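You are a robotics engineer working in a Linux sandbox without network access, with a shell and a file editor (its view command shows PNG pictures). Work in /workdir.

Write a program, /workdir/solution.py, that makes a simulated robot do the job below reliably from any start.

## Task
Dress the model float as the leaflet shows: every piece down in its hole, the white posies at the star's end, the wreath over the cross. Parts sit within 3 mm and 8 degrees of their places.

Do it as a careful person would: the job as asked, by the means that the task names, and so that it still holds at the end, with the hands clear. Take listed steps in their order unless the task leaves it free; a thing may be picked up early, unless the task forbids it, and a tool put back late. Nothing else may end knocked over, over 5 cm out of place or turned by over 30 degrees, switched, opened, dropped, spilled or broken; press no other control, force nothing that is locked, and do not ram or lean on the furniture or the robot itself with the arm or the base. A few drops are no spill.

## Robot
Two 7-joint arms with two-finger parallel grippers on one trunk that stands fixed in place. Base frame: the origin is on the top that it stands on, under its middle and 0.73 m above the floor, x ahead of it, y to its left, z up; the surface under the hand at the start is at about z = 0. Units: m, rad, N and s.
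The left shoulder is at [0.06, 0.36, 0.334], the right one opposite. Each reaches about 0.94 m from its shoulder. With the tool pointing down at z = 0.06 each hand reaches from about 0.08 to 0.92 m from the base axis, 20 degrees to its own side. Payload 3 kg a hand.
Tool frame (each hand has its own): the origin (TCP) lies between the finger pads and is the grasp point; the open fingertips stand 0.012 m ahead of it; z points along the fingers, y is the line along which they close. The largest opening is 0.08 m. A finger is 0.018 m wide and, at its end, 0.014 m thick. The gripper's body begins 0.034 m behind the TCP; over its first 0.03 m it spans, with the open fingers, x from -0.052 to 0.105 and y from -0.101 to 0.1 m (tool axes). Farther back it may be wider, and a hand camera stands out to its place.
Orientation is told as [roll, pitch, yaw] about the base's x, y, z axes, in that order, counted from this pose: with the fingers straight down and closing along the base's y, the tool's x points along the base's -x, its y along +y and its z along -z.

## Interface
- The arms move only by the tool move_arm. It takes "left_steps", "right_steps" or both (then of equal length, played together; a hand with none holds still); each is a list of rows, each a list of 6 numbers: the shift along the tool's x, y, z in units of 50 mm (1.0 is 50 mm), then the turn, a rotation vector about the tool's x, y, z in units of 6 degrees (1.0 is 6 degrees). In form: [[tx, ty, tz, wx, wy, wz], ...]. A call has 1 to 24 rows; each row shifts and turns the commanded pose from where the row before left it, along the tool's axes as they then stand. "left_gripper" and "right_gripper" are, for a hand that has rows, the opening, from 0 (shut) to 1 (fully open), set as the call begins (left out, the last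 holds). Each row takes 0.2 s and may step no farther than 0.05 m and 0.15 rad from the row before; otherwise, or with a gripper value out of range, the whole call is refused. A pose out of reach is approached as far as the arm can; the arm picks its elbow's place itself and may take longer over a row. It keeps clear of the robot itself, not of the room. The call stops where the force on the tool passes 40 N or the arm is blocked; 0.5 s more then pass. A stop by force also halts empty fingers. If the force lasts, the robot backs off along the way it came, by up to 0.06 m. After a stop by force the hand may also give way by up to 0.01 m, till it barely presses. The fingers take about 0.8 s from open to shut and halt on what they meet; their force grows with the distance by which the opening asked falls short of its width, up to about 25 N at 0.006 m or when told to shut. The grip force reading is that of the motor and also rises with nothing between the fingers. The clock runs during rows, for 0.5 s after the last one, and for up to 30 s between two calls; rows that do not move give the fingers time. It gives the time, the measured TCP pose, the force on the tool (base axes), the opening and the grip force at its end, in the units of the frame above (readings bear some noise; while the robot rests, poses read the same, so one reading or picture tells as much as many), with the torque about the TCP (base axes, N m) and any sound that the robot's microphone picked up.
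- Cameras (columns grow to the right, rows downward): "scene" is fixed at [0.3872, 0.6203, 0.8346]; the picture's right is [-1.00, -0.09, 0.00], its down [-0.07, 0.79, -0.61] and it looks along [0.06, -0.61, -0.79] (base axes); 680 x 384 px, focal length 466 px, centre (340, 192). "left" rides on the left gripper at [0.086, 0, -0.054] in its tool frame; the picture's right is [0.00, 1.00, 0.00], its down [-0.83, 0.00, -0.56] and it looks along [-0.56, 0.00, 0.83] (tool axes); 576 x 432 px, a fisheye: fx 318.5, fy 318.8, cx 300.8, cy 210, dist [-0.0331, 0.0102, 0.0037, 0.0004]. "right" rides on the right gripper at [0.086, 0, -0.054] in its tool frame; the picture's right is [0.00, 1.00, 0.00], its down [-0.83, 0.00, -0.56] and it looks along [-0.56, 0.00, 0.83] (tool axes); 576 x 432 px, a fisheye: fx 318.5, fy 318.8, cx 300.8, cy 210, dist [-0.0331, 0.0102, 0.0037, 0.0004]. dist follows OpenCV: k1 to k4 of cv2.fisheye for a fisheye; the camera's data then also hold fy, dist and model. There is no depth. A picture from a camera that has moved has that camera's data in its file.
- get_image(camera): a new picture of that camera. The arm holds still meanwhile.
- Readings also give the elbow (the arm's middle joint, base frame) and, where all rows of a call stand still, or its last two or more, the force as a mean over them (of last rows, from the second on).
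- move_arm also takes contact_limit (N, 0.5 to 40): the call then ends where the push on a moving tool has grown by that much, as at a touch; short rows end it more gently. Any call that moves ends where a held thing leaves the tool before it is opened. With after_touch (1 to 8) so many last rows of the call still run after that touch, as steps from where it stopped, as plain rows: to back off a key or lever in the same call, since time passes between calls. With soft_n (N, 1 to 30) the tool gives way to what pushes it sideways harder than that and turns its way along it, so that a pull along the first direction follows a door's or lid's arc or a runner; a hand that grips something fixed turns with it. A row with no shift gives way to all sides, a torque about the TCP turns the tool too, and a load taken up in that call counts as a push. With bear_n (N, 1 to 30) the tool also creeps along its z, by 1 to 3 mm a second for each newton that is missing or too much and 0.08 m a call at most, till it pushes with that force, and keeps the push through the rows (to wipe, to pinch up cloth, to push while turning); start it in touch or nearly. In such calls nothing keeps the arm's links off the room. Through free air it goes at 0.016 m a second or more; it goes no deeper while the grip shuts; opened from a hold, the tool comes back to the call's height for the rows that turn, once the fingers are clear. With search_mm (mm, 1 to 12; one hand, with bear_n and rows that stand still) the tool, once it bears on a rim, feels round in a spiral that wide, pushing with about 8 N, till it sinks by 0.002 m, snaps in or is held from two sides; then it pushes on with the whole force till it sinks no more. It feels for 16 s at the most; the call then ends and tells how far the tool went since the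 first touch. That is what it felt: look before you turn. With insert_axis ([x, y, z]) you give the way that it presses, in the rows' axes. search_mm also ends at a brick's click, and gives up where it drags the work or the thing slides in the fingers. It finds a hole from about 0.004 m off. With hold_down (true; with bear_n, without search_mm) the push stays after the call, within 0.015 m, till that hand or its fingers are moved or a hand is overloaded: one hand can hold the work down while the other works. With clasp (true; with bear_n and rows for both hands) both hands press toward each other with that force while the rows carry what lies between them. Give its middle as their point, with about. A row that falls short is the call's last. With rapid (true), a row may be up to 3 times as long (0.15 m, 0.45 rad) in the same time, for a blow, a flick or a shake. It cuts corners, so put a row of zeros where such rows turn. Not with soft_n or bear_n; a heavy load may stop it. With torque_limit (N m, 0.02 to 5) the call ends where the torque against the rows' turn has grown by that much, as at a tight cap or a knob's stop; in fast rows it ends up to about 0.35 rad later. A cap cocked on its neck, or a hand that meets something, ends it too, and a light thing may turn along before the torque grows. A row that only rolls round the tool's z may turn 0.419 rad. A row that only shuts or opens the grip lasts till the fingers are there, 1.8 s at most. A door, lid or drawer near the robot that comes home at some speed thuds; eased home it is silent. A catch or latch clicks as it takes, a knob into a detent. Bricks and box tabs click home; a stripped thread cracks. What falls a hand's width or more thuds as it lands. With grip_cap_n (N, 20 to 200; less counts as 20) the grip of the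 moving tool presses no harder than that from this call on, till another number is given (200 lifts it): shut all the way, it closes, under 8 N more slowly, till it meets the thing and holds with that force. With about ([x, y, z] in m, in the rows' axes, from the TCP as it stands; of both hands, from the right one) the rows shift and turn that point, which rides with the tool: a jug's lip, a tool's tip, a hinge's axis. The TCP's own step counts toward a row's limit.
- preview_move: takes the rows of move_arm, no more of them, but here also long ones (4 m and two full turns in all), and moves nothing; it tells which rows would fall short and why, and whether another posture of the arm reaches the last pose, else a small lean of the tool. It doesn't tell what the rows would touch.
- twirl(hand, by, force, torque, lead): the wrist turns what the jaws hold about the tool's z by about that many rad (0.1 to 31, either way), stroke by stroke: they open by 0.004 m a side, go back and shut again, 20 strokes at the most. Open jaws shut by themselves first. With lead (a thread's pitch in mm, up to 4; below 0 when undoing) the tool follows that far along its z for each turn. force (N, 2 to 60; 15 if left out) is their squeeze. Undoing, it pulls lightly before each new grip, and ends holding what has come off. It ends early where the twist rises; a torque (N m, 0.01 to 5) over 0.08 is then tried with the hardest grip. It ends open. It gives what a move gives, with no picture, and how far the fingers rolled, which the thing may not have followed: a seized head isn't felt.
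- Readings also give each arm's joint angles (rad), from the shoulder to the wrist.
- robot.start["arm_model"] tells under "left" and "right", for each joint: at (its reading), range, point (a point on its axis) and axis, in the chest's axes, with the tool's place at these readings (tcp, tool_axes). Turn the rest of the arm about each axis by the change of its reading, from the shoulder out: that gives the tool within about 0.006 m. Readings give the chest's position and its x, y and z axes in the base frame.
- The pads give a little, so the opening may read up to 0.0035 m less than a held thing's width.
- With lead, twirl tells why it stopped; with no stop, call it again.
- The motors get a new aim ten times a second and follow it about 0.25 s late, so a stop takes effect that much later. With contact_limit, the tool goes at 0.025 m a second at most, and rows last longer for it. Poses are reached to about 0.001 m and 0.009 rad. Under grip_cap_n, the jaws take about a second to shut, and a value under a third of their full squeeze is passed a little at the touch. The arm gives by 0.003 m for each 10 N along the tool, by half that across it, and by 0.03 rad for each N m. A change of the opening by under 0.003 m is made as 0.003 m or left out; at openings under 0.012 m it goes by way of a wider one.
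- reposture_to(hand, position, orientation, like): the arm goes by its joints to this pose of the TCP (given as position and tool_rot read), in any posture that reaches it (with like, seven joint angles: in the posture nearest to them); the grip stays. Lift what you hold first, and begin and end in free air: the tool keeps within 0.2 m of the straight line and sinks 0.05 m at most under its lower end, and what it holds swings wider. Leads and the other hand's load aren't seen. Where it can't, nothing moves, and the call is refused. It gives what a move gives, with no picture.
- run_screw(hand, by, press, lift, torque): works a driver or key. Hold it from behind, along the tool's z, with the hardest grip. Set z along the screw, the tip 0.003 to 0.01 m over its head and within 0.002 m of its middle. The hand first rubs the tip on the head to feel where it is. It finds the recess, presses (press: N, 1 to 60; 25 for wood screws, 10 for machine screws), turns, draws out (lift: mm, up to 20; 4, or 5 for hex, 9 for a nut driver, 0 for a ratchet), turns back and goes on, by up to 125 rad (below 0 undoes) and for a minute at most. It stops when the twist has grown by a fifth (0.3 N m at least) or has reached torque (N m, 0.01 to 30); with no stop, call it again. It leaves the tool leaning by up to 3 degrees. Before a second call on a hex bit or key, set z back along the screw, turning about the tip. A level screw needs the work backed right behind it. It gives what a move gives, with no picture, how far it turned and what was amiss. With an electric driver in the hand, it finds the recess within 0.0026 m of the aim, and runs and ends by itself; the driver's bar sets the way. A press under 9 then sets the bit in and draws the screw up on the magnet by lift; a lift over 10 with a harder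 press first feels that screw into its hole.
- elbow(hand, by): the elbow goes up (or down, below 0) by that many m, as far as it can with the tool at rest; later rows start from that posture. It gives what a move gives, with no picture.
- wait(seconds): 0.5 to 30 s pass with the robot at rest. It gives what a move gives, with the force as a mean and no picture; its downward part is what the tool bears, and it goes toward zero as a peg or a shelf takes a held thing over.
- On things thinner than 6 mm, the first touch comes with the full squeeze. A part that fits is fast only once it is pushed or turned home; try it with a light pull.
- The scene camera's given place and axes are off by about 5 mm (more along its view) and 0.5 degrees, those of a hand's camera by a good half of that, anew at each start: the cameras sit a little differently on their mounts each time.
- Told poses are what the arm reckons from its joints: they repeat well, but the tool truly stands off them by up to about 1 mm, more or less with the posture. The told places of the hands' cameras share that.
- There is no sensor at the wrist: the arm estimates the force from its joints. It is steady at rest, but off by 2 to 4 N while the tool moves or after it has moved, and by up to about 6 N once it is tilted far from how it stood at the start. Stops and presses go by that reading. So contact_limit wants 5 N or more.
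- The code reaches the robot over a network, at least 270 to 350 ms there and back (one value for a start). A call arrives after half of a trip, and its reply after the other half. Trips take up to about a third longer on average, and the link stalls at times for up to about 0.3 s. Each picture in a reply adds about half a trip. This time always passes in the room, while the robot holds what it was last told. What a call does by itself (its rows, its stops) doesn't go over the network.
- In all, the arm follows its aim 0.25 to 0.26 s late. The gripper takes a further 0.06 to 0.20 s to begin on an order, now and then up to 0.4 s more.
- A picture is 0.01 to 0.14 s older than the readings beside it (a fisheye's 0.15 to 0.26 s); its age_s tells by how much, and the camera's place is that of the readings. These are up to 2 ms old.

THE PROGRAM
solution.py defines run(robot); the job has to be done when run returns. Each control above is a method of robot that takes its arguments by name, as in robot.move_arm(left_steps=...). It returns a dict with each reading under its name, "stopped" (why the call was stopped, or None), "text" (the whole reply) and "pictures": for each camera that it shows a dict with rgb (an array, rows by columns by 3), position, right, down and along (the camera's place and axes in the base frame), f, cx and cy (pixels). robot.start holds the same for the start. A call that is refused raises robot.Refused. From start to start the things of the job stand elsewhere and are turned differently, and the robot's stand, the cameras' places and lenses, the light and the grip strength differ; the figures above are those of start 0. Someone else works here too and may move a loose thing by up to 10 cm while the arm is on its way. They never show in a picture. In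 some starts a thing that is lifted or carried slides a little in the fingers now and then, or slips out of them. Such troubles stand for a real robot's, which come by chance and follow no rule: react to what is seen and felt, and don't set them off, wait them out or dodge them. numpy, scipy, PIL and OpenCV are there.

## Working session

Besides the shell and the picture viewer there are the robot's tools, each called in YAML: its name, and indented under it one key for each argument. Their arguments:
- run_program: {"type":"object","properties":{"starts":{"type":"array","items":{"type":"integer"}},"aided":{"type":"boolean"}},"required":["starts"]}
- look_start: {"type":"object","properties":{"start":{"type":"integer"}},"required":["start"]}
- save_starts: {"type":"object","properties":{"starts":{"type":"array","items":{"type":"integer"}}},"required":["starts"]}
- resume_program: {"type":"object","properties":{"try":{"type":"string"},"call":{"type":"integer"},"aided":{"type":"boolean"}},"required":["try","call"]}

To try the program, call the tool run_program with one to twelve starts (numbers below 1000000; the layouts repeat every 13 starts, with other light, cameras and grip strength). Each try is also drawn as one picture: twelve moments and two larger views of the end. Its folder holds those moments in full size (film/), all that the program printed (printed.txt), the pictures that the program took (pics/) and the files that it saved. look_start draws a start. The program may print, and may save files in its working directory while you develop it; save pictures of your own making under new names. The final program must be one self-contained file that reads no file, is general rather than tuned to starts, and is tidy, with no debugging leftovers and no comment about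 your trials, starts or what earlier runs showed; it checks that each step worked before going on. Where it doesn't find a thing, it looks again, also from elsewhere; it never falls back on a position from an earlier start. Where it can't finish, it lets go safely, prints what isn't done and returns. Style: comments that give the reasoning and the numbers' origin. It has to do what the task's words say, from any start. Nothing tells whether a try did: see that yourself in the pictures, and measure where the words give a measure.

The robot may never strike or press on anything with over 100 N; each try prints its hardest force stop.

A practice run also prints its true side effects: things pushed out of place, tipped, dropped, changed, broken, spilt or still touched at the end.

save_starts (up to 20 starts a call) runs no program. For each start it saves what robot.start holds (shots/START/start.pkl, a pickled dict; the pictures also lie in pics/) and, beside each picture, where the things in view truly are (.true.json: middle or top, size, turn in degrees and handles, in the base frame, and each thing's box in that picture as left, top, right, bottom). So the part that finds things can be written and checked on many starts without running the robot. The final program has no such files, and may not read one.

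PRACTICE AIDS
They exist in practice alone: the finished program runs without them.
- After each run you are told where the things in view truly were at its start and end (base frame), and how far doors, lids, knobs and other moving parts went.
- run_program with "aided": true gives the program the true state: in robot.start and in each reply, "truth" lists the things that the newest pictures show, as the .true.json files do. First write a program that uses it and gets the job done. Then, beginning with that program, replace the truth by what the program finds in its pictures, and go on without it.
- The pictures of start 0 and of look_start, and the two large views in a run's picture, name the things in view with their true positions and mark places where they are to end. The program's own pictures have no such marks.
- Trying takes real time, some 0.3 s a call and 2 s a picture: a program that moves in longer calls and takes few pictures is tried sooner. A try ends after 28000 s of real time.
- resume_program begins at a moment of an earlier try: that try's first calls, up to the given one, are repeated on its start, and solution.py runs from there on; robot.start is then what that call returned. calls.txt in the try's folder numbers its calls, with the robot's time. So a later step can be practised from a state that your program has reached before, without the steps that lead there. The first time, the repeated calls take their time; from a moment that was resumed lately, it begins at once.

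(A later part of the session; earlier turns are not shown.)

```bash
cd /workdir && cat src/48_scene.py src/50_arms.py
```

```text
# ---------------------------------------------------------------- what lies where

class Trouble(Exception):
    """A step didn't go as planned; the message says how. Things may not be where they were seen."""


class Hitch(Trouble):
    """A trouble that left everything where it was."""


class Place:
    """Where a piece is to end, in the float's frame, its step in the leaflet, and the place that carries it."""

    def __init__(self, step, kind, xy, z, on=None):
        self.step, self.kind, self.T, self.on = step, kind, pose(np.array([*xy, z]) * MM), on


def leaflet_order():
    mound = Place(1, "mound", (0, 0), TIER)
    sticks = [Place(2, "candlestick", xy, TIER) for xy in STICK_HOLES]
    cross = Place(6, "cross", (0, 0), TIER + 28.5, on=mound)
    return [mound, Place(1, "knocker", SLOT, DECK), *sticks,
            *(Place(3, "white posy" if y < 0 else "pink posy", (x, y), DECK) for x, y in POSY_HOLES),
            *(Place(4, "lantern", xy, DECK) for xy in LANTERN_HOLES),
            *(Place(5, "taper", xy, TIER + 40, on=stick) for xy, stick in zip(STICK_HOLES, sticks)),
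            cross, Place(7, "wreath", (0, 0), TIER + 28.5 + 92, on=cross)]


PLACES = leaflet_order()
# How far a thing may be from where it was seen before: about the error of a view from far off.
SETTLED = np.array([2 * MM, 2 * MM, 1e-6, 1e-6, 1e-6, 1 * DEG])


def overlap(piece, thing):
    """How deep a piece, but for its pin, reaches into another thing."""
    body = piece.model.skin[piece.model.skin[:, 2] > 0]
    return -thing.model.distance(carry(inv(thing.T) @ piece.T, body)).min()


def sits_at(kind, T, goal, within):
    """Whether a piece at T is within so many metres and 6 degrees of the goal; the task allows 8."""
    miss = inv(turned_like(goal, T, TURNS[kind])) @ T
    return np.linalg.norm(miss[:3, 3]) < within and np.linalg.norm(turn_of(miss[:3, :3])) < 6 * DEG


class Scene:
    """Everything on the table, as last seen. It begins with the table and the float."""

    def __init__(self, views, arms):
        self.arms, self.stand = arms, Thing("stand", STAND, np.eye(4))
        self.boards, self.leaflet, self.loose, self.seated = [], None, [], {}
        self.table = Table([Backdrop(view) for view in views])
        self.float = find_fixture([Backdrop(view, self.table, [self.stand]) for view in views[::2]], "float", FLOAT)
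        if self.float is None:
            raise Trouble("the float isn't to be seen")

    @property
    def fixtures(self):
        return [thing for thing in (self.stand, self.float, self.leaflet, *self.boards) if thing]

    @property
    def things(self):
        return [*self.fixtures, *self.seated.values(), *self.loose]

    def but(self, thing):
        return [other for other in self.things if other is not thing]

    def around(self, thing, reach=0.12):
        """The other things that could hide a part of this one."""
        return [other for other in self.but(thing)
                if np.linalg.norm(other.centre - thing.centre) < other.model.radius + thing.model.radius + reach]

    def heights(self):
        return table_map(self.things)

    def safe_heights(self):
        """The heights that hold even if a thing has been moved by 10 cm since it was seen."""
        return table_map([]).at_least(self.heights().widened(0.1))

    def missing(self, kind):
        known = self.things + [arm.load for arm in self.arms if arm.load]
        return sum(place.kind == kind for place in PLACES) - sum(thing.kind == kind for thing in known)

    def lacks(self):
        return any(self.missing(kind) > 0 for kind in MODELS)

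    def goal(self, place):
        return self.float.T @ place.T

    def seat(self, place):
        """Note a place as filled. What carries it must be there, too."""
        self.seated[place] = Thing(place.kind, MODELS[place.kind], self.goal(place))
        if place.on:
            self.seat(place.on)

    def could_hold_piece(self, points):
        free = (self.table.inside_by(points) > 5 * MM) & (points[:, 2] > 0) & (points[:, 2] < TALLEST)
        for thing in self.fixtures:
            free &= thing.model.distance(carry(inv(thing.T), points)) > (0 if thing.kind in ("float", "board") else 0.012)
        return free

    def level(self, xy):
        """The height of the face under a place."""
        return max([0.0] + [thing.model.tops(thing.T, xy[None, :2])[0] for thing in (self.float, *self.boards)])

    def fit(self, thing, views, **options):
        fit = Fit(thing.model, thing.T, views, thing.slack, others=self.around(thing), **options)
        thing.T, thing.support = fit.T, fit.support
        return fit

    def confirm(self, views):
        """Measure the float and the boards anew, as far as they show; what is stuck in them goes along."""
        for thing in (self.float, *self.boards):
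            fit = Fit(thing.model, thing.T, views, SETTLED, others=self.around(thing), spreads=(5, 2.5, 1.2))
            if fit.count < 40:
                continue
            if fit.weakest < 0.3 or np.linalg.norm((fit.T - thing.T)[:3, 3]) > 8 * MM:
                raise Trouble(f"the {thing.kind} isn't where it was")
            for piece in (*self.seated.values(), *self.loose):
                if thing.model.distance(spot(inv(thing.T) @ piece.T, (0, 0, -5 * MM))) < 0 and piece.T[2, 2] > 0.99:
                    piece.T = fit.T @ inv(thing.T) @ piece.T
            thing.T = fit.T
        for place, piece in self.seated.items():
            piece.T = self.goal(place)

    def take_stock(self, views, earlier):
        """Find all the rest. From an earlier scene come the float's heading and the places that were filled."""
        backdrops = [Backdrop(view, self.table, self.fixtures) for view in views]
        ends = [self.float.T, self.float.T @ flat_pose(0, 0, 0, np.pi)]
        if earlier:
            self.float.T = max(ends, key=lambda T: T[:3, 0] @ earlier.float.T[:3, 0])
        else:  # only the star's end has a slot; the other one is bare deck
            slot = np.array([(x, SLOT[1] + y, DECK) for x in (-6, -3, 0, 3, 6) for y in (-1.5, 1.5)]) * MM
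            self.float.T = min(ends, key=lambda T: sum(b.likelihood_at(carry(T, slot), "deck") for b in backdrops))
        for _ in range(2):
            if board := find_fixture(backdrops, "board", BOARD):
                self.fit(board, views, spreads=(8, 6, 4, 2, 1))
                self.boards.append(board)
                for backdrop in backdrops:
                    backdrop.paint(board)
        self.leaflet = find_fixture(backdrops, "leaflet", LEAFLET)
        backdrops = [b.with_things([self.leaflet] if self.leaflet else []) for b in backdrops]
        self.keep_seated(earlier.seated if earlier else [], backdrops)
        backdrops = [b.with_things(self.seated.values()) for b in backdrops]
        self.find_pieces(backdrops, [Thing(p.kind, p.model, p.T, p.slack) for p in earlier.loose] if earlier else [])
        return backdrops

    def keep_seated(self, places, backdrops):
        """Take these places as filled, but for those where the pictures clearly show no such piece."""
        pieces = {place: Thing(place.kind, MODELS[place.kind], self.goal(place)) for place in places}
        bare = [b.with_things(pieces.values()) for b in backdrops]
        for hidden, backdrop in zip(bare, backdrops):
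            hidden.known = backdrop.known
        for place, piece in pieces.items():
            _, mean, views = np.ravel(judge(bare, piece.model, piece.T[None]))
            if mean > 0.5 or views < 1:
                self.seat(place)

    def possible(self, guess):
        """Whether a piece can lie so: over the table, resting on something, and not sunk in anything."""
        lowest, around = carry(guess.T, guess.model.corners)[:, 2].min(), self.around(guess, 0)
        deepest = max([overlap(guess, other) for other in around], default=-1)
        return (self.could_hold_piece(guess.centre[None])[0] and lowest > -6 * MM
                and (lowest < 6 * MM or deepest > -6 * MM) and deepest < 5 * MM)

    def rate(self, guess, backdrops):
        """How well a guess at a piece matches in colour and outline once it is fitted."""
        self.fit(guess, [b.view for b in backdrops])
        total, mean, views = np.ravel(judge(backdrops, guess.model, guess.T[None]))
        # With three more freedoms a leaning pose always matches a little better.
        return (mean > 1 and views > 1.2 and self.possible(guess)) * total * guess.support * (1 if guess.slack is FLAT else 0.85)

    def find_pieces(self, backdrops, guesses=()):
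        """Add the missing pieces that the views show: first the guesses and those in holes, then those anywhere."""
        guesses = [*guesses, *(Thing(p.kind, MODELS[p.kind], self.goal(p)) for p in PLACES if p not in self.seated)]
        for board, hole in itertools.product(self.boards, BOARD_HOLES):
            guesses += [Thing(kind, model, board.T @ pose(np.array([*hole, BOARD_TOP]) * MM)) for kind, model in MODELS.items()]
        self.accept([(guess, facing(backdrops, guess.centre, 5)) for guess in guesses], backdrops, 1.5, 0.5)
        for least in (1.7, 1.0):
            guesses = []
            for material, kinds in TELLTALES.items():
                kinds = [kind for kind in kinds if self.missing(kind) > 0]
                for seed in unexplained(backdrops, material, self.could_hold_piece) if kinds else []:
                    seeing = facing(backdrops, seed, 5)
                    guesses += [(guess, seeing) for kind in kinds
                                for guess in guesses_around(seeing, kind, material, seed, self.level(seed)) if self.possible(guess)]
            self.accept(guesses, backdrops, least, 0.33)
        for piece, place in itertools.product(list(self.loose), PLACES):
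            if piece.kind == place.kind and sits_at(place.kind, piece.T, self.goal(place), 4 * MM):
                self.loose.remove(piece)
                self.seat(place)

    def hiding_places(self, backdrops):
        """Where a missing piece is likeliest: where its colours show unexplained, then where the table showed least."""
        places = [seed for material, kinds in TELLTALES.items() if any(self.missing(kind) > 0 for kind in kinds)
                  for seed in unexplained(backdrops, material, self.could_hold_piece)]
        cells = np.mgrid[-0.1:0.95:0.02, -0.7:0.7:0.02, 0:1].reshape(3, -1).T
        cells[:, 2] = 0.012 - table_map(self.fixtures).room(cells, 0)
        cells = cells[self.could_hold_piece(cells) & (cells[:, 2] < 0.15) & (self.table.inside_by(cells) > 0.03)]
        seen = sum(b.gain_at(cells, 0, 0)[1] for b in backdrops) + RANDOM.uniform(0, 2, len(cells))
        # Pieces that fall come to rest near the float and the boards as a rule.
        seen += 10 * table_map([self.float, *self.boards]).apart(cells, 0.01)
        places = places[:3] + list(cells[np.argsort(seen)])
        kept = []
        while places and len(kept) < 6:
            kept.append(places[0])
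            places = [place for place in places if np.linalg.norm(place - kept[-1]) > 0.12]
        return kept

    def accept(self, guesses, backdrops, least_gain, least_support):
        """Take the clearest guess against its rivals, let it explain its pixels away, and go on with the next."""
        while guesses := self.ranked(guesses, least_gain):
            leader, seeing = guesses[0]
            rivals = [guess for guess, _ in guesses if np.linalg.norm(guess.centre - leader.centre) < 0.025]
            guesses = [pair for pair in guesses if pair[0] not in rivals]
            best, best_rate = None, 0
            for count, guess in enumerate(rivals[:30]):
                # A true pose has over 0.6 of its outline on edges as a rule; a false one that has the right colours, 0.4.
                if count >= 4 and best and best.support > 0.6:
                    break
                rate = self.rate(guess, seeing)
                if rate > best_rate and guess.support > least_support:
                    best, best_rate = guess, rate
            if best:
                if best.kind == "wreath" and best.T[2, 2] < 0:  # both its faces are alike
                    best.T = best.T @ pose(2 * best.model.centre, rot((np.pi, 0, 0)))
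                self.loose.append(best)
                for backdrop in backdrops:
                    backdrop.paint(best)

    def ranked(self, guesses, least):
        """The guesses that are still open and explain enough, the best first and each only once."""
        scored, kept = [], []
        for guess, seeing in guesses:
            if self.missing(guess.kind) > 0 and all(np.linalg.norm(guess.centre - p.centre) > 0.012 for p in self.loose):
                total, mean, _ = np.ravel(judge(seeing, guess.model, guess.T[None]))
                if mean > least:
                    scored.append((total / len(seeing) * (1 if guess.slack is FLAT else 0.8), guess, seeing))
        for _, guess, seeing in sorted(scored, key=lambda entry: -entry[0]):
            if not any(guess.kind == other.kind and guess.slack is other.slack and guess.T[:3, 2] @ other.T[:3, 2] > 0.97
                       and np.linalg.norm(guess.centre - other.centre) < 3 * MM
                       and not (TURNS[guess.kind] and abs(guess.T[:3, 0] @ other.T[:3, 0]) < 0.97) for other, _ in kept):
                kept.append((guess, seeing))
        return kept

# ---------------------------------------------------------------- arms

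OUT_OF_REACH = "it can't get there from its posture"
LINK = 0.058  # the radius of the arm's links and joints


class Arm:
    """One arm with its hand and camera. Both arms share `readings`, the newest reply."""

    # An elbow-up posture with the wrist in the middle of its range, and how much each joint is drawn to it.
    REST = np.array([0, 0, 0, 2.1, 0, 1.1, -0.785])
    PULL = np.array([0.1, 0.2, 0.5, 0.2, 0.5, 0.3, 0.0])

    def __init__(self, robot, side, readings):
        self.robot, self.side, self.readings = robot, side, readings
        self.sign = 1 if side == "left" else -1
        model = robot.start["arm_model"][side]
        chest = pose(readings["chest position"], np.array(readings["chest axes"]).T)
        self.at, self.range = np.array(model["at"]), np.array(model["range"])
        self.points, self.axes = carry(chest, np.array(model["point"])), unit(np.array(model["axis"]) @ chest[:3, :3].T)
        self.tool_at = chest @ pose(model["tcp"], rot(turn_of(np.array(model["tool_axes"]).T)))
        self.mount = np.eye(4)    # the error of the camera's told place
        self.calibrated = False
        self.white = np.ones(3)   # the table's colour in this camera
        self.load = None          # the piece in the fingers
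        self.other = None

    def reading(self, name):
        return np.array(self.readings[f"{self.side}_{name}"])

    @property
    def tool(self):
        return pose(self.reading("position"), Rotation.from_euler("xyz", self.reading("tool_rot")).as_matrix() @ FINGERS_DOWN)

    @property
    def joints(self):
        return self.reading("joint angles")

    @property
    def width(self):
        return float(self.reading("width"))

    def forward(self, q):
        """For n postures: the tool's poses, and the points and directions of the joints' axes."""
        R, t, points, axes = np.eye(3), np.zeros((len(q), 3)), [], []
        for point, axis, change in zip(self.points, self.axes, (q - self.at).T[:, :, None, None]):
            points.append(R @ point + t)
            axes.append(R @ axis + 0 * t)
            cross = np.cross(np.eye(3), axis)
            R = R @ (np.eye(3) + np.sin(change) * cross + (1 - np.cos(change)) * (cross @ cross))
            t = points[-1] - R @ point
        return pose(t, R) @ self.tool_at, np.stack(points, 1), np.stack(axes, 1)

    def solve(self, tools, near=None, rounds=30, swivel=0.0):
        """Postures for these tool poses, and how far each stays from a joint's end (below 0: out of reach).

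        `swivel` is the third joint's wanted reading, which lays the elbow over to one side.
        """
        rest = self.REST + np.eye(7)[2] * swivel
        if near is None:
            q = np.tile(rest, (len(tools), 1))
            q[:, 0] = self.turn_toward(spot(tools, (0, 0, -0.2))) - swivel
            q[:, 6] += self.twist(self.forward(q)[0], tools)
        else:
            q = np.array(np.broadcast_to(near, (len(tools), 7)))
        low, high = self.range[:, 0] + 0.05, self.range[:, 1] - 0.05
        for left in range(rounds, -1, -1):
            now, points, axes = self.forward(q)
            # A radian counts as 0.3 m; the damping keeps the steps small near a stretched or folded arm.
            miss = np.hstack([tools[:, :3, 3] - now[:, :3, 3], 0.3 * turn_of(tools[:, :3, :3] @ np.swapaxes(now[:, :3, :3], 1, 2))])
            if left == 0:
                break
            slopes = np.concatenate([np.cross(axes, now[:, None, :3, 3] - points), 0.3 * axes], 2)
            drift = (rest - q) * self.PULL * (0.3 if left > 6 else 0)
            wanted = miss - np.einsum("nij,ni->nj", slopes, drift)
            step = drift + (slopes @ np.linalg.solve(np.swapaxes(slopes, 1, 2) @ slopes + 5e-4 * np.eye(6), wanted[..., None]))[..., 0]
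            q = q + step / np.maximum(1, np.abs(step).max(1) / 0.4)[:, None]
            q[:, :6] = np.clip(q[:, :6], low[:6], high[:6])
        if near is None:
            q[:, 6] = (q[:, 6] - self.REST[6] + np.pi) % (2 * np.pi) - np.pi + self.REST[6]
        spare = np.minimum(q - self.range[:, 0], self.range[:, 1] - q).min(1)
        return q, np.where(np.linalg.norm(miss, axis=1) < 1.5 * MM, spare, -1.0)

    def turn_toward(self, points):
        """The first joint's reading at which the arm points at these places."""
        out = points - self.points[0]
        return np.arctan2(out[..., 1], out[..., 0]) * np.sign(self.axes[0, 2])

    def twist(self, now, tools):
        """The last joint's turn that best brings the tool's x axis round to where it is wanted."""
        x = np.einsum("nij,ni->nj", swing(now[:, :3, 2], tools[:, :3, 2]) @ now[:, :3, :3], tools[:, :3, 0])
        return np.arctan2(x[:, 1], x[:, 0]) * np.sign(self.axes[6] @ self.tool_at[:3, 2])

    def balls(self, q):
        """Centres of balls of radius LINK that cover the arm from the wrist back; the first seven lie below the elbow."""
        tools, p, a = self.forward(q)
        p, a = np.swapaxes(p, 0, 1), np.swapaxes(a, 0, 1)
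        along = unit(a[4] * np.sum(a[4] * (p[4] - p[3]), -1, keepdims=True))  # the two arms count this joint opposite ways
        forearm = [p[4] - along * back + a[5] * side for back, side in ((0, 0), (0, 0.072), (0.08, 0.062), (0.16, 0.03), (0.23, 0), (0.3, 0))]
        knuckles = [p[joint] + a[joint] * side * half for joint, half in ((3, 0.055), (1, 0.07)) for side in (-1, 1)]
        return np.stack([spot(tools, (0, 0, -0.22)), *forearm, *knuckles, *(p[1] + (p[2] - p[1]) * share for share in (0.3, 0.55, 0.8))], 1)

    def order(self, control, **arguments):
        try:
            self.readings.update(getattr(self.robot, control)(**arguments))
        except self.robot.Refused as refusal:
            raise Trouble(f"the {self.side} arm's order was refused: {refusal}")
        return self.readings["stopped"]

    def follow(self, goals, step=0.045, opening=None, preview=False, **options):
        """Move straight from goal to goal. Gives why the arm was stopped, or None.

        An arm that falls short strays from its way, so travel is previewed first.
        """
        goals = list(goals)
        if opening is not None:
            options[self.side + "_gripper"] = float(np.clip(opening / OPEN, 0, 1))
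        while goals:
            rows, at = [], self.tool  # a call's rows count from where the tool is
            while goals and len(rows) < 24:
                whole = inv(at) @ goals[0]
                count = int(max(np.linalg.norm(whole[:3, 3]) / step, np.linalg.norm(turn_of(whole[:3, :3])) / 0.14)) + 1
                end = between(at, goals[0], 1 / count) if count > 1 else goals.pop(0)
                change, at = inv(at) @ end, end
                rows.append(np.r_[change[:3, 3] / (50 * MM), turn_of(change[:3, :3]) / (6 * DEG)].tolist())
            steps = {self.side + "_steps": rows}
            if preview and "short by" in self.robot.preview_move(**steps)["text"]:
                return OUT_OF_REACH
            if stopped := self.order("move_arm", **steps, **options):
                return stopped
            if not self.is_at(at, 12 * MM):
                return OUT_OF_REACH
        return None

    def is_at(self, goal, within):
        miss = inv(goal) @ self.tool
        return np.linalg.norm(miss[:3, 3]) < within and np.linalg.norm(turn_of(miss[:3, :3])) < within / 0.12

    def grip(self, opening):
        self.follow([self.tool], opening=opening)

    def feel_to(self, goals, step=0.02):
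        """Move through the goals till the hand touches something. 6 N is just over the force reading's drift."""
        self.follow(goals, step, contact_limit=6)
        return self.is_at(goals[-1], 3 * MM)

    def feel_for_hole(self):
        """Bear on a rim and feel round it in a spiral, straight down whichever way the hand leans."""
        self.order("move_arm", **{self.side + "_steps": [[0] * 6] * 3}, bear_n=8, search_mm=4,
                   insert_axis=(-UP @ self.tool[:3, :3]).tolist())

    def take_posture(self, q):
        """Go by the joints. The way isn't known exactly, so this is for use high above everything."""
        tool = self.forward(q[None])[0][0]
        if stopped := self.order("reposture_to", hand=self.side, position=tool[:3, 3].tolist(), like=q.tolist(),
                                 orientation=Rotation.from_matrix(tool[:3, :3] @ FINGERS_DOWN).as_euler("xyz").tolist()):
            raise Trouble(f"the {self.side} arm was stopped: {stopped}")

    def look(self):
        other_hand = Thing("hand", Model(gripper_solids(self.other.width), spacing=None), self.other.tool)
        picture = self.robot.get_image(camera=self.side)["pictures"][self.side]
        return View(picture, self.mount, self.white, self.tool, self.width, [other_hand])

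    @property
    def held(self):
        """The load in the base frame."""
        return Thing(self.load.kind, self.load.model, self.tool @ self.load.T)
```

```bash
cd /workdir && cat src/60_plans.py
```

```text
# ---------------------------------------------------------------- paths

def arm_is_clear(arm, q, heights):
    """For n postures: whether the forearm keeps off the things on the table, and it and the hand off the stand."""
    balls, hand = arm.balls(q)[:, :7], carry(arm.forward(q)[0], ROUGH_HAND[ROUGH_HAND[:, 2] < -0.1])
    return ((heights.room(balls, LINK + 0.01).min(1) > LINK) & (KEEP_OUT_MAP.room(balls, LINK - 0.015).min(1) > 0.04)
            & (KEEP_OUT_MAP.room(hand, 0).min(1) > 0))


def gap_between(arm, q, other_q):
    """For n postures of both arms: the least distance between them, roughly."""
    tools, others = arm.forward(q)[0], arm.other.forward(other_q)[0]
    mine, theirs = arm.balls(q), arm.other.balls(other_q)
    gaps = [np.linalg.norm(mine[:, :, None] - theirs[:, None], axis=-1).min((1, 2)) - 2 * LINK,
            OPEN_HAND.distance(carry(inv(others), mine)).min(1) - LINK,
            OPEN_HAND.distance(carry(inv(tools), theirs)).min(1) - LINK,
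            OPEN_HAND.distance(carry(inv(others) @ tools, ROUGH_HAND[::3])).min(1)]
    return np.min(gaps, axis=0)


def bulk(load):
    """Points on the hand and on what it holds, in the tool frame."""
    return ROUGH_HAND if load is None else np.vstack([ROUGH_HAND, carry(load.T, load.model.cloud[::5])])


def find_path(arm, goal, heights):
    """Tool poses that lead to the goal: straight up, across at the lowest safe height, straight down.

    The way across is that of the joints turning evenly, so the arm can follow it.
    """
    start, points = arm.tool, bulk(arm.load)
    levels = min(start[2, 3], goal[2, 3]) + np.array([0, 0.03, 0.06, 0.1, 0.14, 0.18, 0.23, 0.28, 0.34])
    ups, downs = (shifted(T, np.outer(np.maximum(levels - T[2, 3], 0), UP)) for T in (start, goal))
    q_ups, spare_up = arm.solve(ups, near=arm.joints, rounds=6)
    q_downs, spare_down = arm.solve(downs, near=arm.solve(goal[None])[0], rounds=12)
    for bend in (0, 1):
        for k in np.flatnonzero((spare_up > 0) & (spare_down > 0)):
            # If the even way is barred, try one that swings out through the arm's home.
            middle = (q_ups[k] + q_downs[k]) / 2
            middle[:6] += bend * (arm.solve(home(arm)[None])[0][0] - middle)[:6]
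            count = int(np.abs(q_ups[k] - middle).max() / 0.1) + 2
            q = np.vstack([np.linspace(q_ups[k], middle, count), np.linspace(middle, q_downs[k], count)[1:]])
            tools = arm.forward(q)[0]
            swept = carry(tools, points)
            # The arm lags by a quarter second, which cuts 2 cm off the corners.
            if (heights.room(swept, 0.025).min() > 0.015 and KEEP_OUT_MAP.room(swept, 0).min() > 0
                    and arm_is_clear(arm, q, heights).all() and gap_between(arm, q, arm.other.joints[None]).min() > 0.01):
                return [ups[k], *tools[1:-1], downs[k], goal]
    return None


def home(arm):
    """Where an arm waits: high on its own side, out of the other's way."""
    return pose((0.4, 0.52 * arm.sign, 0.38), FINGERS_DOWN)


def waiting_posture(arm, work):
    """The posture at home while the other arm works at a spot.

    Near this arm's foot, its wide shoulder is turned out of the way: with the upper
    arm upright, the third joint undoes the first one's turn.
    """
    if np.linalg.norm((work - arm.points[0])[:2]) > 0.3:
        return arm.solve(home(arm)[None])[0][0]
    turn = arm.turn_toward(work)
    return np.array([turn, 0, arm.turn_toward(home(arm)[:3, 3]) - turn, 1.9, 0, 1.25, arm.REST[6]])


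def reachable(arm, tools, heights):
    """How far the joints stay from their ends, at the poses and 8 cm above them (below 0: the arm can't be there), and the postures."""
    spares, postures = np.full(len(tools), -1.0), np.zeros((len(tools), 7))
    waiting, open_ = waiting_posture(arm.other, tools[0, :3, 3])[None], np.arange(len(tools))
    for swivel in (0, -0.7, 0.7):
        q, spare = arm.solve(tools[open_], swivel=swivel)
        spare = np.minimum(spare, arm.solve(raised(tools[open_], 0.08), q, 6)[1]) - 0.05 * abs(swivel)
        clear = arm_is_clear(arm, q, heights) & (gap_between(arm, q, waiting) > 0.01)
        spares[open_], postures[open_] = np.where(clear, spare, -1.0), q
        open_ = open_[(spare > 0) & ~clear]  # laying the elbow over may take the forearm past the trunk's post
        if not len(open_):
            break
    return spares, postures


def heading_of(tool):
    """The way that the hand's camera faces."""
    return np.arctan2(-tool[0, 1], tool[1, 1])


def viewpoint(arm, target, heading, lean, distance, heights, scenery=None):
    """A tool pose from which the camera looks at the target, as near to the wish as the arm and the things allow."""
    turn, tilt = np.mgrid[-np.pi:np.pi:24j, -0.3:0.3:3j].reshape(2, -1)
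    turn -= turn[np.abs(turn).argmin()]
    looking_down = np.array([[0, 1, 0], [1, 0, 0], [0, 0, -1]])
    axes = rot(np.outer(heading + turn, UP)) @ rot(np.outer(lean + tilt, (0, -1, 0))) @ looking_down
    reach = np.full(len(turn), float(distance))
    for _ in range(4):
        tools = pose(target - axes[:, :, 2] * reach[:, None], axes) @ inv(CAMERA)
        short = 0.017 - heights.room(carry(tools, bulk(arm.load)), 0.025).min(1)
        reach += np.clip(short + MM, 0, 0.2) / -axes[:, 2, 2]
    spare, q = reachable(arm, tools, heights)
    merit = -np.abs(turn) - np.abs(tilt) - 8 * reach + 2 * np.minimum(spare, 0.4)
    if scenery:
        sight = target - axes[:, None, :, 2] * np.arange(0.05, 0.25, 0.01)[:, None]
        merit -= 3 * (np.minimum(scenery.room(sight, 0), KEEP_OUT_MAP.room(sight, 0)).min(1) < 0)
    good = (spare > 0.12) & (short < 0) & (KEEP_OUT_MAP.room(carry(tools, bulk(arm.load)), 0.02).min(1) > 0)
    if not good.any():
        raise Trouble(f"the {arm.side} camera can't be brought over that spot")
    return tools[np.argmax(np.where(good, merit, -np.inf))]


def clear_above(tool, load, heights, least):
    """The pose raised by so much at least, and till the hand and its load are over all that is near."""
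    return raised(tool, max(least, 0.017 - heights.room(carry(tool, bulk(load)), 0.025).min()))


# ---------------------------------------------------------------- grips

FINGER_GAP = 3.5 * MM  # on each side of a piece; its place is known to a millimetre or so


class Site:
    """A place for the pads: the TCP's height on the piece's axis, the width there, and the way the fingers close.

    `across` is "x" or "y" of the piece, "round" for any way round the axis, or "z" for end to end.
    """

    def __init__(self, role, height, width, across):
        self.role, self.height, self.width, self.across = role, height * MM, width * MM, across
        self.opening = min(self.width + 2 * FINGER_GAP, OPEN)


# A piece can be pushed home by its "head". From its "foot" the other hand can take its head.
# Held by any other site, it can at least be laid down where there is more room.
SITES = {
    "mound": [Site("head", 14, 54, "round")],
    "knocker": [Site("head", 23, 12, "y"), Site("foot", -2, 42, "x"), Site("other", 8.5, 41, "z")],
    "candlestick": [Site("head", 31, 18, "round"), Site("foot", 1.5, 23.5, "round"), Site("foot", -4, 23.5, "round"),
                    Site("other", 14, 52, "z")],
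    "white posy": [Site("head", 45, 29, "round"), Site("foot", 17, 22.5, "round"), Site("other", 24, 72, "z")],
    "lantern": [Site("head", 50, 28, "round"), Site("foot", 23, 24, "round"), Site("foot", 1.5, 23.5, "round")],
    "taper": [Site("head", 34, 12, "round"), Site("foot", 0, 12, "round")],
    "cross": [Site("head", 106, 13, "x"), Site("head", 100, 12, "y"), Site("foot", 15, 12, "x")],
    "wreath": [Site("head", 14, 40, "round")],
}
SITES["pink posy"] = SITES["white posy"]
PITCHES = {"head": [0] + [s * p for p in range(10, 51, 10) for s in (-1, 1)],
           "foot": [s * p for p in range(60, 181, 15) for s in (-1, 1)], "other": [0]}
RUN_IN = 0.025  # the last stretch to a piece goes along the fingers


def grips_at(kind, site, turn_step, pitches):
    """Tool poses in the piece's frame. At pitch 0 the fingers point along the axis, from the head to the pin."""
    if site.across == "z":
        frames = [rot(UP * a) @ rot((s * np.pi / 2, 0, 0)) for a in np.arange(0, 360, turn_step) * DEG for s in (-1, 1)]
        pitches = [0]
    else:
        turns = {"round": np.arange(0, 360, turn_step), "y": (0, 180), "x": (90, 270)}[site.across]
        frames = [rot(UP * a * DEG) @ FINGERS_DOWN for a in turns]
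    pitched = pose((0, 0, site.height), np.array(frames)[None] @ rot(np.outer(pitches, (0, DEG, 0)))[:, None])
    # The piece must not touch the palm, nor the fingers while they stand open.
    hand = Model(gripper_solids(site.opening), spacing=None)
    fits = hand.distance(carry(inv(pitched[:, 0]), MODELS[kind].cloud)).min(1) > 1.5 * MM
    return pitched[fits].reshape(-1, 4, 4)


def ahead(T, by):
    """The pose moved along the fingers."""
    return T @ pose(np.multiply.outer(by, UP))


def plan_handover(giver, load, heights):
    """Poses for both hands at which the other one can take the load by its head."""
    taker = giver.other
    site = SITES[load.kind][0]
    grips = load.T @ grips_at(load.kind, site, 15, [0, -12, 12])
    hand = Model(gripper_solids(load.opening), spacing=None)
    points = np.vstack([fingers(site.opening, 4), BODY[::4]])
    gaps = np.min([hand.distance(carry(ahead(grips, -back), points)).min(1) for back in (0, 0.03, 0.06)], axis=0)
    grips = grips[gaps >= min(gaps.max(), 6 * MM) - 0.1 * MM]
    if gaps.max() < 3 * MM:
        return []
    # Draw places between the arms, with the piece's head leaning to the taker.
    n = 500
    lean = rot(UP * (taker.sign * np.pi / 2 + RANDOM.uniform(-1.6, 1.6, (n, 1)))) @ rot(np.outer(RANDOM.uniform(0, 1, n), (0, 1, 0)))
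    pieces = pose(RANDOM.uniform((0.36, -0.1, 0.2), (0.56, 0.1, 0.36), (n, 3)), lean @ rot(UP * RANDOM.uniform(-np.pi, np.pi, (n, 1))))
    gives = pieces @ inv(load.T)
    gives = gives[(gives[:, 2, 2] < 0) & (gives[:, 1, 2] * taker.sign > 0.2)]
    gives = np.repeat(gives, 4, axis=0)
    takes = gives @ grips[RANDOM.integers(len(grips), size=len(gives))]
    low = np.minimum(heights.room(carry(gives, bulk(load)), 0.025).min(1), heights.room(carry(takes, ROUGH_HAND), 0.025).min(1))
    gives, takes = gives[low > 0.03], takes[low > 0.03]
    (q_give, spare_give), (q_take, spare_take) = giver.solve(gives), taker.solve(takes)
    spare = np.min([spare_give, spare_take, giver.solve(ahead(gives, -0.08), q_give, 6)[1],
                    taker.solve(ahead(takes, -0.1), q_take, 6)[1]], axis=0)
    links = np.linalg.norm(giver.balls(q_give)[:, :, None] - taker.balls(q_take)[:, None], axis=-1).min((1, 2))
    good = (spare > 0.15) & (links > 2 * LINK + 0.05) & arm_is_clear(giver, q_give, heights) & arm_is_clear(taker, q_take, heights)
    strain = ((q_give - giver.REST) ** 2 + (q_take - taker.REST) ** 2) @ (giver.PULL + 0.03)
    merit = np.minimum(spare, 0.5) - 0.2 * strain - takes[:, 2, 3]
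    return [(gives[k], takes[k]) for k in np.argsort(-merit) if good[k]][:6]


def plan_place(arm, load, goal, near, wide):
    """The best tool pose that puts the load at the goal or turned alike, or None. `near` is a fine map of that spot."""
    count = TURNS[load.kind] or 36
    tools = goal @ pose((0, 0, 0), rot(np.outer(np.arange(count) * 2 * np.pi / count, UP))) @ inv(load.T)
    if tools[0, 2, 2] > -np.cos(58 * DEG):
        return None
    margin = clearance(near, tools, load.opening)
    spare, q = reachable(arm, tools, wide)
    merit = 200 * np.minimum(margin, 6 * MM) + 2 * np.minimum(spare, 0.5) - 0.2 * np.abs(q[:, 6] - arm.joints[6])
    good = (margin >= 2 * MM) & (spare > 0.12)
    return tools[np.argmax(np.where(good, merit, -np.inf))] if good.any() else None


def squareness(site, piece_axes, tool_axes):
    """The direction in the piece that the fingers should close along, of those that the site allows the nearest."""
    closing = tool_axes[..., :, 1]
    axis = piece_axes[:, "xyz".find(site.across)]  # "round" gives the last, z
    along = (closing @ axis)[..., None]
    return unit(closing - along * axis if site.across == "round" else along * axis)


def askew_grips(piece, site, heights):
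    """Tool poses and openings that fit into corners where the hand can't line up with the piece.

    The fingers close up to 42 degrees off square, and the piece turns square as they shut. Each row of
    numbers is the hand's lean and heading, the grip's shift along the piece, and how much less deep it is.
    """
    cloud = carry(piece.T, piece.model.cloud)

    def grips(rows):
        tools = ahead(pose(carry(piece.T, np.outer(site.height + rows[:, 3], UP)), leaning(rows)), -rows[:, 4])
        x, y, z = np.abs(carry(inv(tools), cloud) + (0, 0, 0.1)).T
        passed = (x < 11.5 * MM) & (z < 0.114)
        openings = 2 * ((y * passed).max(0) + FINGER_GAP)
        skew = angle(squareness(site, piece.T[:3, :3], tools[:, :3, :3]), tools[:, :3, 1])
        return tools, openings, skew, (skew < 42 * DEG) & (openings < OPEN) & ~((z < 0.068) & (x < 56 * MM)).any(0)

    def merit_of(rows):
        tools, openings, skew, fits = grips(rows)
        merit = -3 * skew - np.hypot(rows[:, 0], rows[:, 1]) - 60 * np.abs(rows[:, 3]) - 80 * rows[:, 4]
        body, tips = carry(tools[fits], BODY[::3]), carry(tools[fits], fingers(openings[fits], 4))
        body = np.concatenate([body, body[:, ::2] - RUN_IN * tools[fits, None, :3, 2]], 1)
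        for margin, weight in ((3 * MM, 3), (4.5 * MM, 1)):
            short = np.hstack([margin + MM - heights.room(body, margin), 1.8 * MM - heights.room(tips, margin)])
            merit[fits] -= weight * np.sqrt(np.clip(short / (5 * MM), 0, 1).sum(1))
        return np.where(fits, merit, -np.inf)

    # The fingertips have to pass a round piece's axis by 3 mm, or they squeeze it out.
    slide, shallow = 0 if site.across == "z" else 5 * MM, (12 if site.across in "xy" else 9) * MM
    tools, openings, _, fits = grips(best_of(merit_of, (-0.8, -0.8, -4, -slide, 0), (0.8, 0.8, 4, slide, shallow))[0])
    return tools[fits], openings[fits]


def square_grips(piece, site, heights):
    """Tool poses and openings for all the grips that line up with the piece."""
    tools = piece.T @ grips_at(piece.kind, site, 7.5, PITCHES[site.role])
    tools = tools[tools[:, 2, 2] < -0.5]
    # A low piece is taken a little above its axis, so that the fingertips stay off what it lies on.
    short = 1.6 * MM - heights.room(carry(tools, fingers(site.opening, 3)), 0).min(1, initial=1)
    tools = ahead(tools, np.maximum(short, 0) / tools[:, 2, 2])[short < 6 * MM]
    return tools, np.full(len(tools), site.opening)


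class Load(Thing):
    """A piece in the fingers, posed in the tool frame: as it was gripped, and as it was last seen."""

    def __init__(self, piece, tool, site, opening):
        super().__init__(piece.kind, piece.model, inv(tool) @ piece.T)
        # The pads turn it square and centre it.
        self.untouched, middle = self.T, spot(self.T, UP * site.height)
        square = swing(squareness(site, self.T[:3, :3], np.eye(3)), np.eye(3)[1])
        self.T = self.gripped = pose(middle * (1, 0, 1), square) @ shifted(self.T, -middle)
        self.opening, self.support, self.misses = opening, 1.0, 0


class Pick:
    """A way to take a piece: with which arm, at which site, tool pose and opening, and how good a way it is."""

    def __init__(self, piece, arm, site, tool, opening, margin, merit):
        self.piece, self.arm, self.site, self.tool = piece, arm, site, tool
        self.opening, self.margin, self.merit = opening, margin, merit

    @property
    def start(self):
        return ahead(self.tool, -RUN_IN)

    @property
    def load(self):
        return Load(self.piece, self.tool, self.site, self.opening)


def list_picks(piece, others, arms, grips=square_grips):
    """All ways to take the piece that keep clear of the others."""
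    without, within = spot_map(others, piece.centre), Heights([piece], piece.centre, 0.1, MM)
    wide, picks = table_map(others), []
    for rank, site in enumerate(SITES[piece.kind]):
        tools, openings = grips(piece, site, without)
        before = ahead(tools, -RUN_IN)
        margin = np.minimum(clearance(without, tools, openings), clearance(without, before, openings))
        good = (margin >= 2 * MM) & (tools[:, 2, 2] < -np.cos(51 * DEG))
        good &= within.room(carry(before, fingers(openings, 3)), MM).min(1, initial=1) > 0
        # An upright hand is the easiest to place with, and its camera should look down rather than along.
        skew = angle(squareness(site, piece.T[:3, :3], tools[:, :3, :3]), tools[:, :3, 1])
        merit = (300 * np.minimum(margin, 4.5 * MM) + 50 * margin - 2.5 * angle(tools[:, :3, 2], -UP) + 0.5 * tools[:, 2, 0]
                 - 6 * skew - 0.3 * rank - {"head": 0, "foot": 2, "other": 4}[site.role])
        best = np.argsort(np.where(good, -merit, np.inf))[:min(good.sum(), 200)]
        for arm in arms if len(best) else []:
            spare, q = reachable(arm, tools[best], wide)
            ease = 2 * np.minimum(spare, 0.4) - 0.1 * np.abs(q[:, 6] - arm.joints[6]) + arm.sign * piece.centre[1]
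            picks += [Pick(piece, arm, site, tools[k], openings[k], margin[k], merit[k] + ease[i])
                      for i, k in enumerate(best) if spare[i] > 0.12]
    return picks


# ---------------------------------------------------------------- making room

def in_the_way(pick, pieces):
    """Those of the pieces that the hand would meet."""
    tools = np.array([pick.tool, pick.start])
    hand = carry(tools, np.vstack([BODY, fingers(pick.opening)])).reshape(-1, 3)
    return [piece for piece in pieces if np.linalg.norm((piece.centre - pick.piece.centre)[:2]) < 0.2
            and Heights([piece], piece.centre, 0.09, 2 * MM).room(hand, 4 * MM).min() < MM]


def roominess(heights, table, points, level):
    """How much space these places leave for the fingers (6 cm is enough) and the palm (13 cm), and to the table's edge."""
    heights = heights.at_least(KEEP_OUT_MAP.map)
    return (2 * np.minimum(heights.apart(points, level + 0.008), 0.06) + np.minimum(heights.apart(points, level + 0.045), 0.13)
            + 3 * np.minimum(table.inside_by(points), 0.07) + 0.3 * np.minimum(table.inside_by(points), 0.2))


def plan_rest(arm, load, things, table):
    """A tool pose that lays the load on an open part of the table, as flat as the hand can lean for."""
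    rows = RANDOM.uniform((-0.8, -0.8, -np.pi), (0.8, 0.8, np.pi), (3000, 3))
    tools, lean = pose((0, 0, 0), leaning(rows)), np.hypot(rows[:, 0], rows[:, 1])
    lowest = np.minimum(carry(tools @ load.T, load.model.corners)[..., 2].min(1) - 0.5 * MM,
                        carry(tools, np.vstack([fingers(load.opening, 9), BODY[::9]]))[..., 2].min(1) - 3 * MM)
    centres = spot(tools @ load.T, load.model.centre)
    tools = shifted(tools, -np.c_[centres[:, :2], lowest])
    tools = tools[np.argsort(centres[:, 2] - lowest + 0.004 * lean + (lean > 50 * DEG))[:100]]
    wide, spots = table_map(things), np.mgrid[0.05:0.9:0.02, -0.7:0.7:0.02, 0:1].reshape(3, -1).T
    merit = (roominess(wide, table, spots, 0) - 0.05 * np.linalg.norm(spots - arm.tool[:3, 3], axis=1)
             - 0.5 * np.maximum(np.abs(np.linalg.norm((spots - arm.points[0])[:, :2], axis=1) - 0.5) - 0.17, 0))
    for _ in range(8):
        place = spots[merit.argmax()]
        there = shifted(tools, place)
        near = spot_map(things, place)
        spare = reachable(arm, there, wide)[0] * (near.room(carry(there @ load.T, load.model.cloud), 0.01).min(1) > 0)
        good = np.flatnonzero((spare > 0.2) & (clearance(near, there, load.opening) >= 2 * MM))
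        if len(good):
            return there[good[0]]
        merit[np.linalg.norm(spots - place, axis=1) < 0.06] = -np.inf
    raise Trouble(f"there is no room to lay the {load.kind} down")


class Push:
    """A way to shove a piece with a fingertip: the hand comes down at the tool pose and moves by the stroke."""

    def __init__(self, piece, arm, tool, opening, stroke, merit):
        self.piece, self.arm, self.tool, self.opening, self.stroke, self.merit = piece, arm, tool, opening, stroke, merit

    @property
    def start(self):
        return self.tool


def list_strokes(piece, others, near, table):
    """Level shifts that are open to the piece, each with the room that it wins; the best first."""
    axis, cloud = piece.T[:3, 2], carry(piece.T, piece.model.cloud)
    turns = np.arange(48) * 7.5 * DEG + np.arctan2(axis[1], axis[0])
    strokes = np.stack([np.cos(turns), np.sin(turns), 0 * turns], 1)[:, None] * np.arange(1, 10)[:, None] * 0.01
    # Shrunk by 3 mm, a wall doesn't bar the way of a piece that slides along it.
    sunk = min(near.room(cloud, -3 * MM).min(), 0) - 3 * MM
    free = np.cumprod(near.room(cloud + strokes[:, :, None], -3 * MM).min(2) > sunk, axis=1) > 0
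    points = carry(piece.T, np.outer([site.height for site in SITES[piece.kind][:2]], UP))
    wide, level = table_map(others), cloud[:, 2].min()
    won = (roominess(wide, table, points + strokes[:, :, None], level) - roominess(wide, table, points, level)).mean(2)
    if not TURNS[piece.kind] and abs(axis[2]) < 0.5:  # pushed from the side, a round piece rolls on and on
        won *= np.where(np.abs(np.sin(turns - turns[0])) < 0.3, 1, 0.3)[:, None]
    won = np.where(free, won - 0.1 * np.linalg.norm(strokes, axis=2), 0)
    return [(strokes[k, won[k].argmax()], won[k].max()) for k in np.argsort(-won.max(1)) if won[k].max() > 0.025]


def list_pushes(piece, others, arms, table):
    """Ways to shove the piece to where there is more room.

    The hand comes down as far as it can. Each row of numbers is its lean and heading, its
    opening, and where one fingertip stands: along the stroke and across it, from the piece's middle.
    """
    without, within = spot_map(others, piece.centre), Heights([piece], piece.centre, 0.24, MM)
    wide, pushes = table_map(others), []
    for stroke, won in list_strokes(piece, others, without, table)[:10]:
        way, side = unit(stroke), np.cross(UP, unit(stroke))
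        passed, soon = without.along(stroke).at_least(within.map), within.along(way * 9 * MM)

        def hands(rows, every):
            openings = np.where(rows[:, 3] > 0.012, rows[:, 3], 0)
            tools = pose(piece.centre + rows[:, 4:] @ [way, side], leaning(rows))
            tools = shifted(tools, -tools[:, :3, 1] * (openings[:, None] / 2 + 7 * MM) - tools[:, :3, 2] * 12 * MM)
            tips = carry(tools, fingers(openings, every))
            lift = np.outer(-np.minimum(passed.room(carry(tools, BODY[::every]), 3 * MM).min(1) - 3 * MM,
                                        passed.room(tips, 3 * MM).min(1) - 1.5 * MM), UP)
            tips += lift[:, None]
            bite = -soon.room(tips, 0)
            touch = bite > 0
            off_line = np.abs((((tips - piece.centre) @ side) * touch).sum(1)) / np.maximum(touch.sum(1), 1)
            merit = np.minimum(bite.max(1), 10 * MM) - 0.5 * off_line - 0.003 * np.hypot(rows[:, 0], rows[:, 1])
            return shifted(tools, lift), openings, merit - 0.2 * np.maximum(np.abs(rows[:, 5]) - 0.01, 0)

        rows = best_of(lambda rows: hands(rows, 3)[2], (-0.7, -0.7, -4, -0.02, -piece.model.radius - 0.02, -0.02),
                       (0.7, 0.7, 4, 0.06, piece.model.radius, 0.02))[0]
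        tools, openings, merit = hands(rows, 1)
        good = np.flatnonzero(merit > 2 * MM)
        for arm in arms if len(good) else []:
            spare = np.minimum(reachable(arm, tools[good], wide)[0], reachable(arm, shifted(tools[good], stroke), wide)[0])
            pushes += [Push(piece, arm, tools[k], openings[k], stroke, 300 * merit[k] + 20 * won) for k in good[spare > 0.12]]
        if len(pushes) > 40:
            break
    return pushes
```

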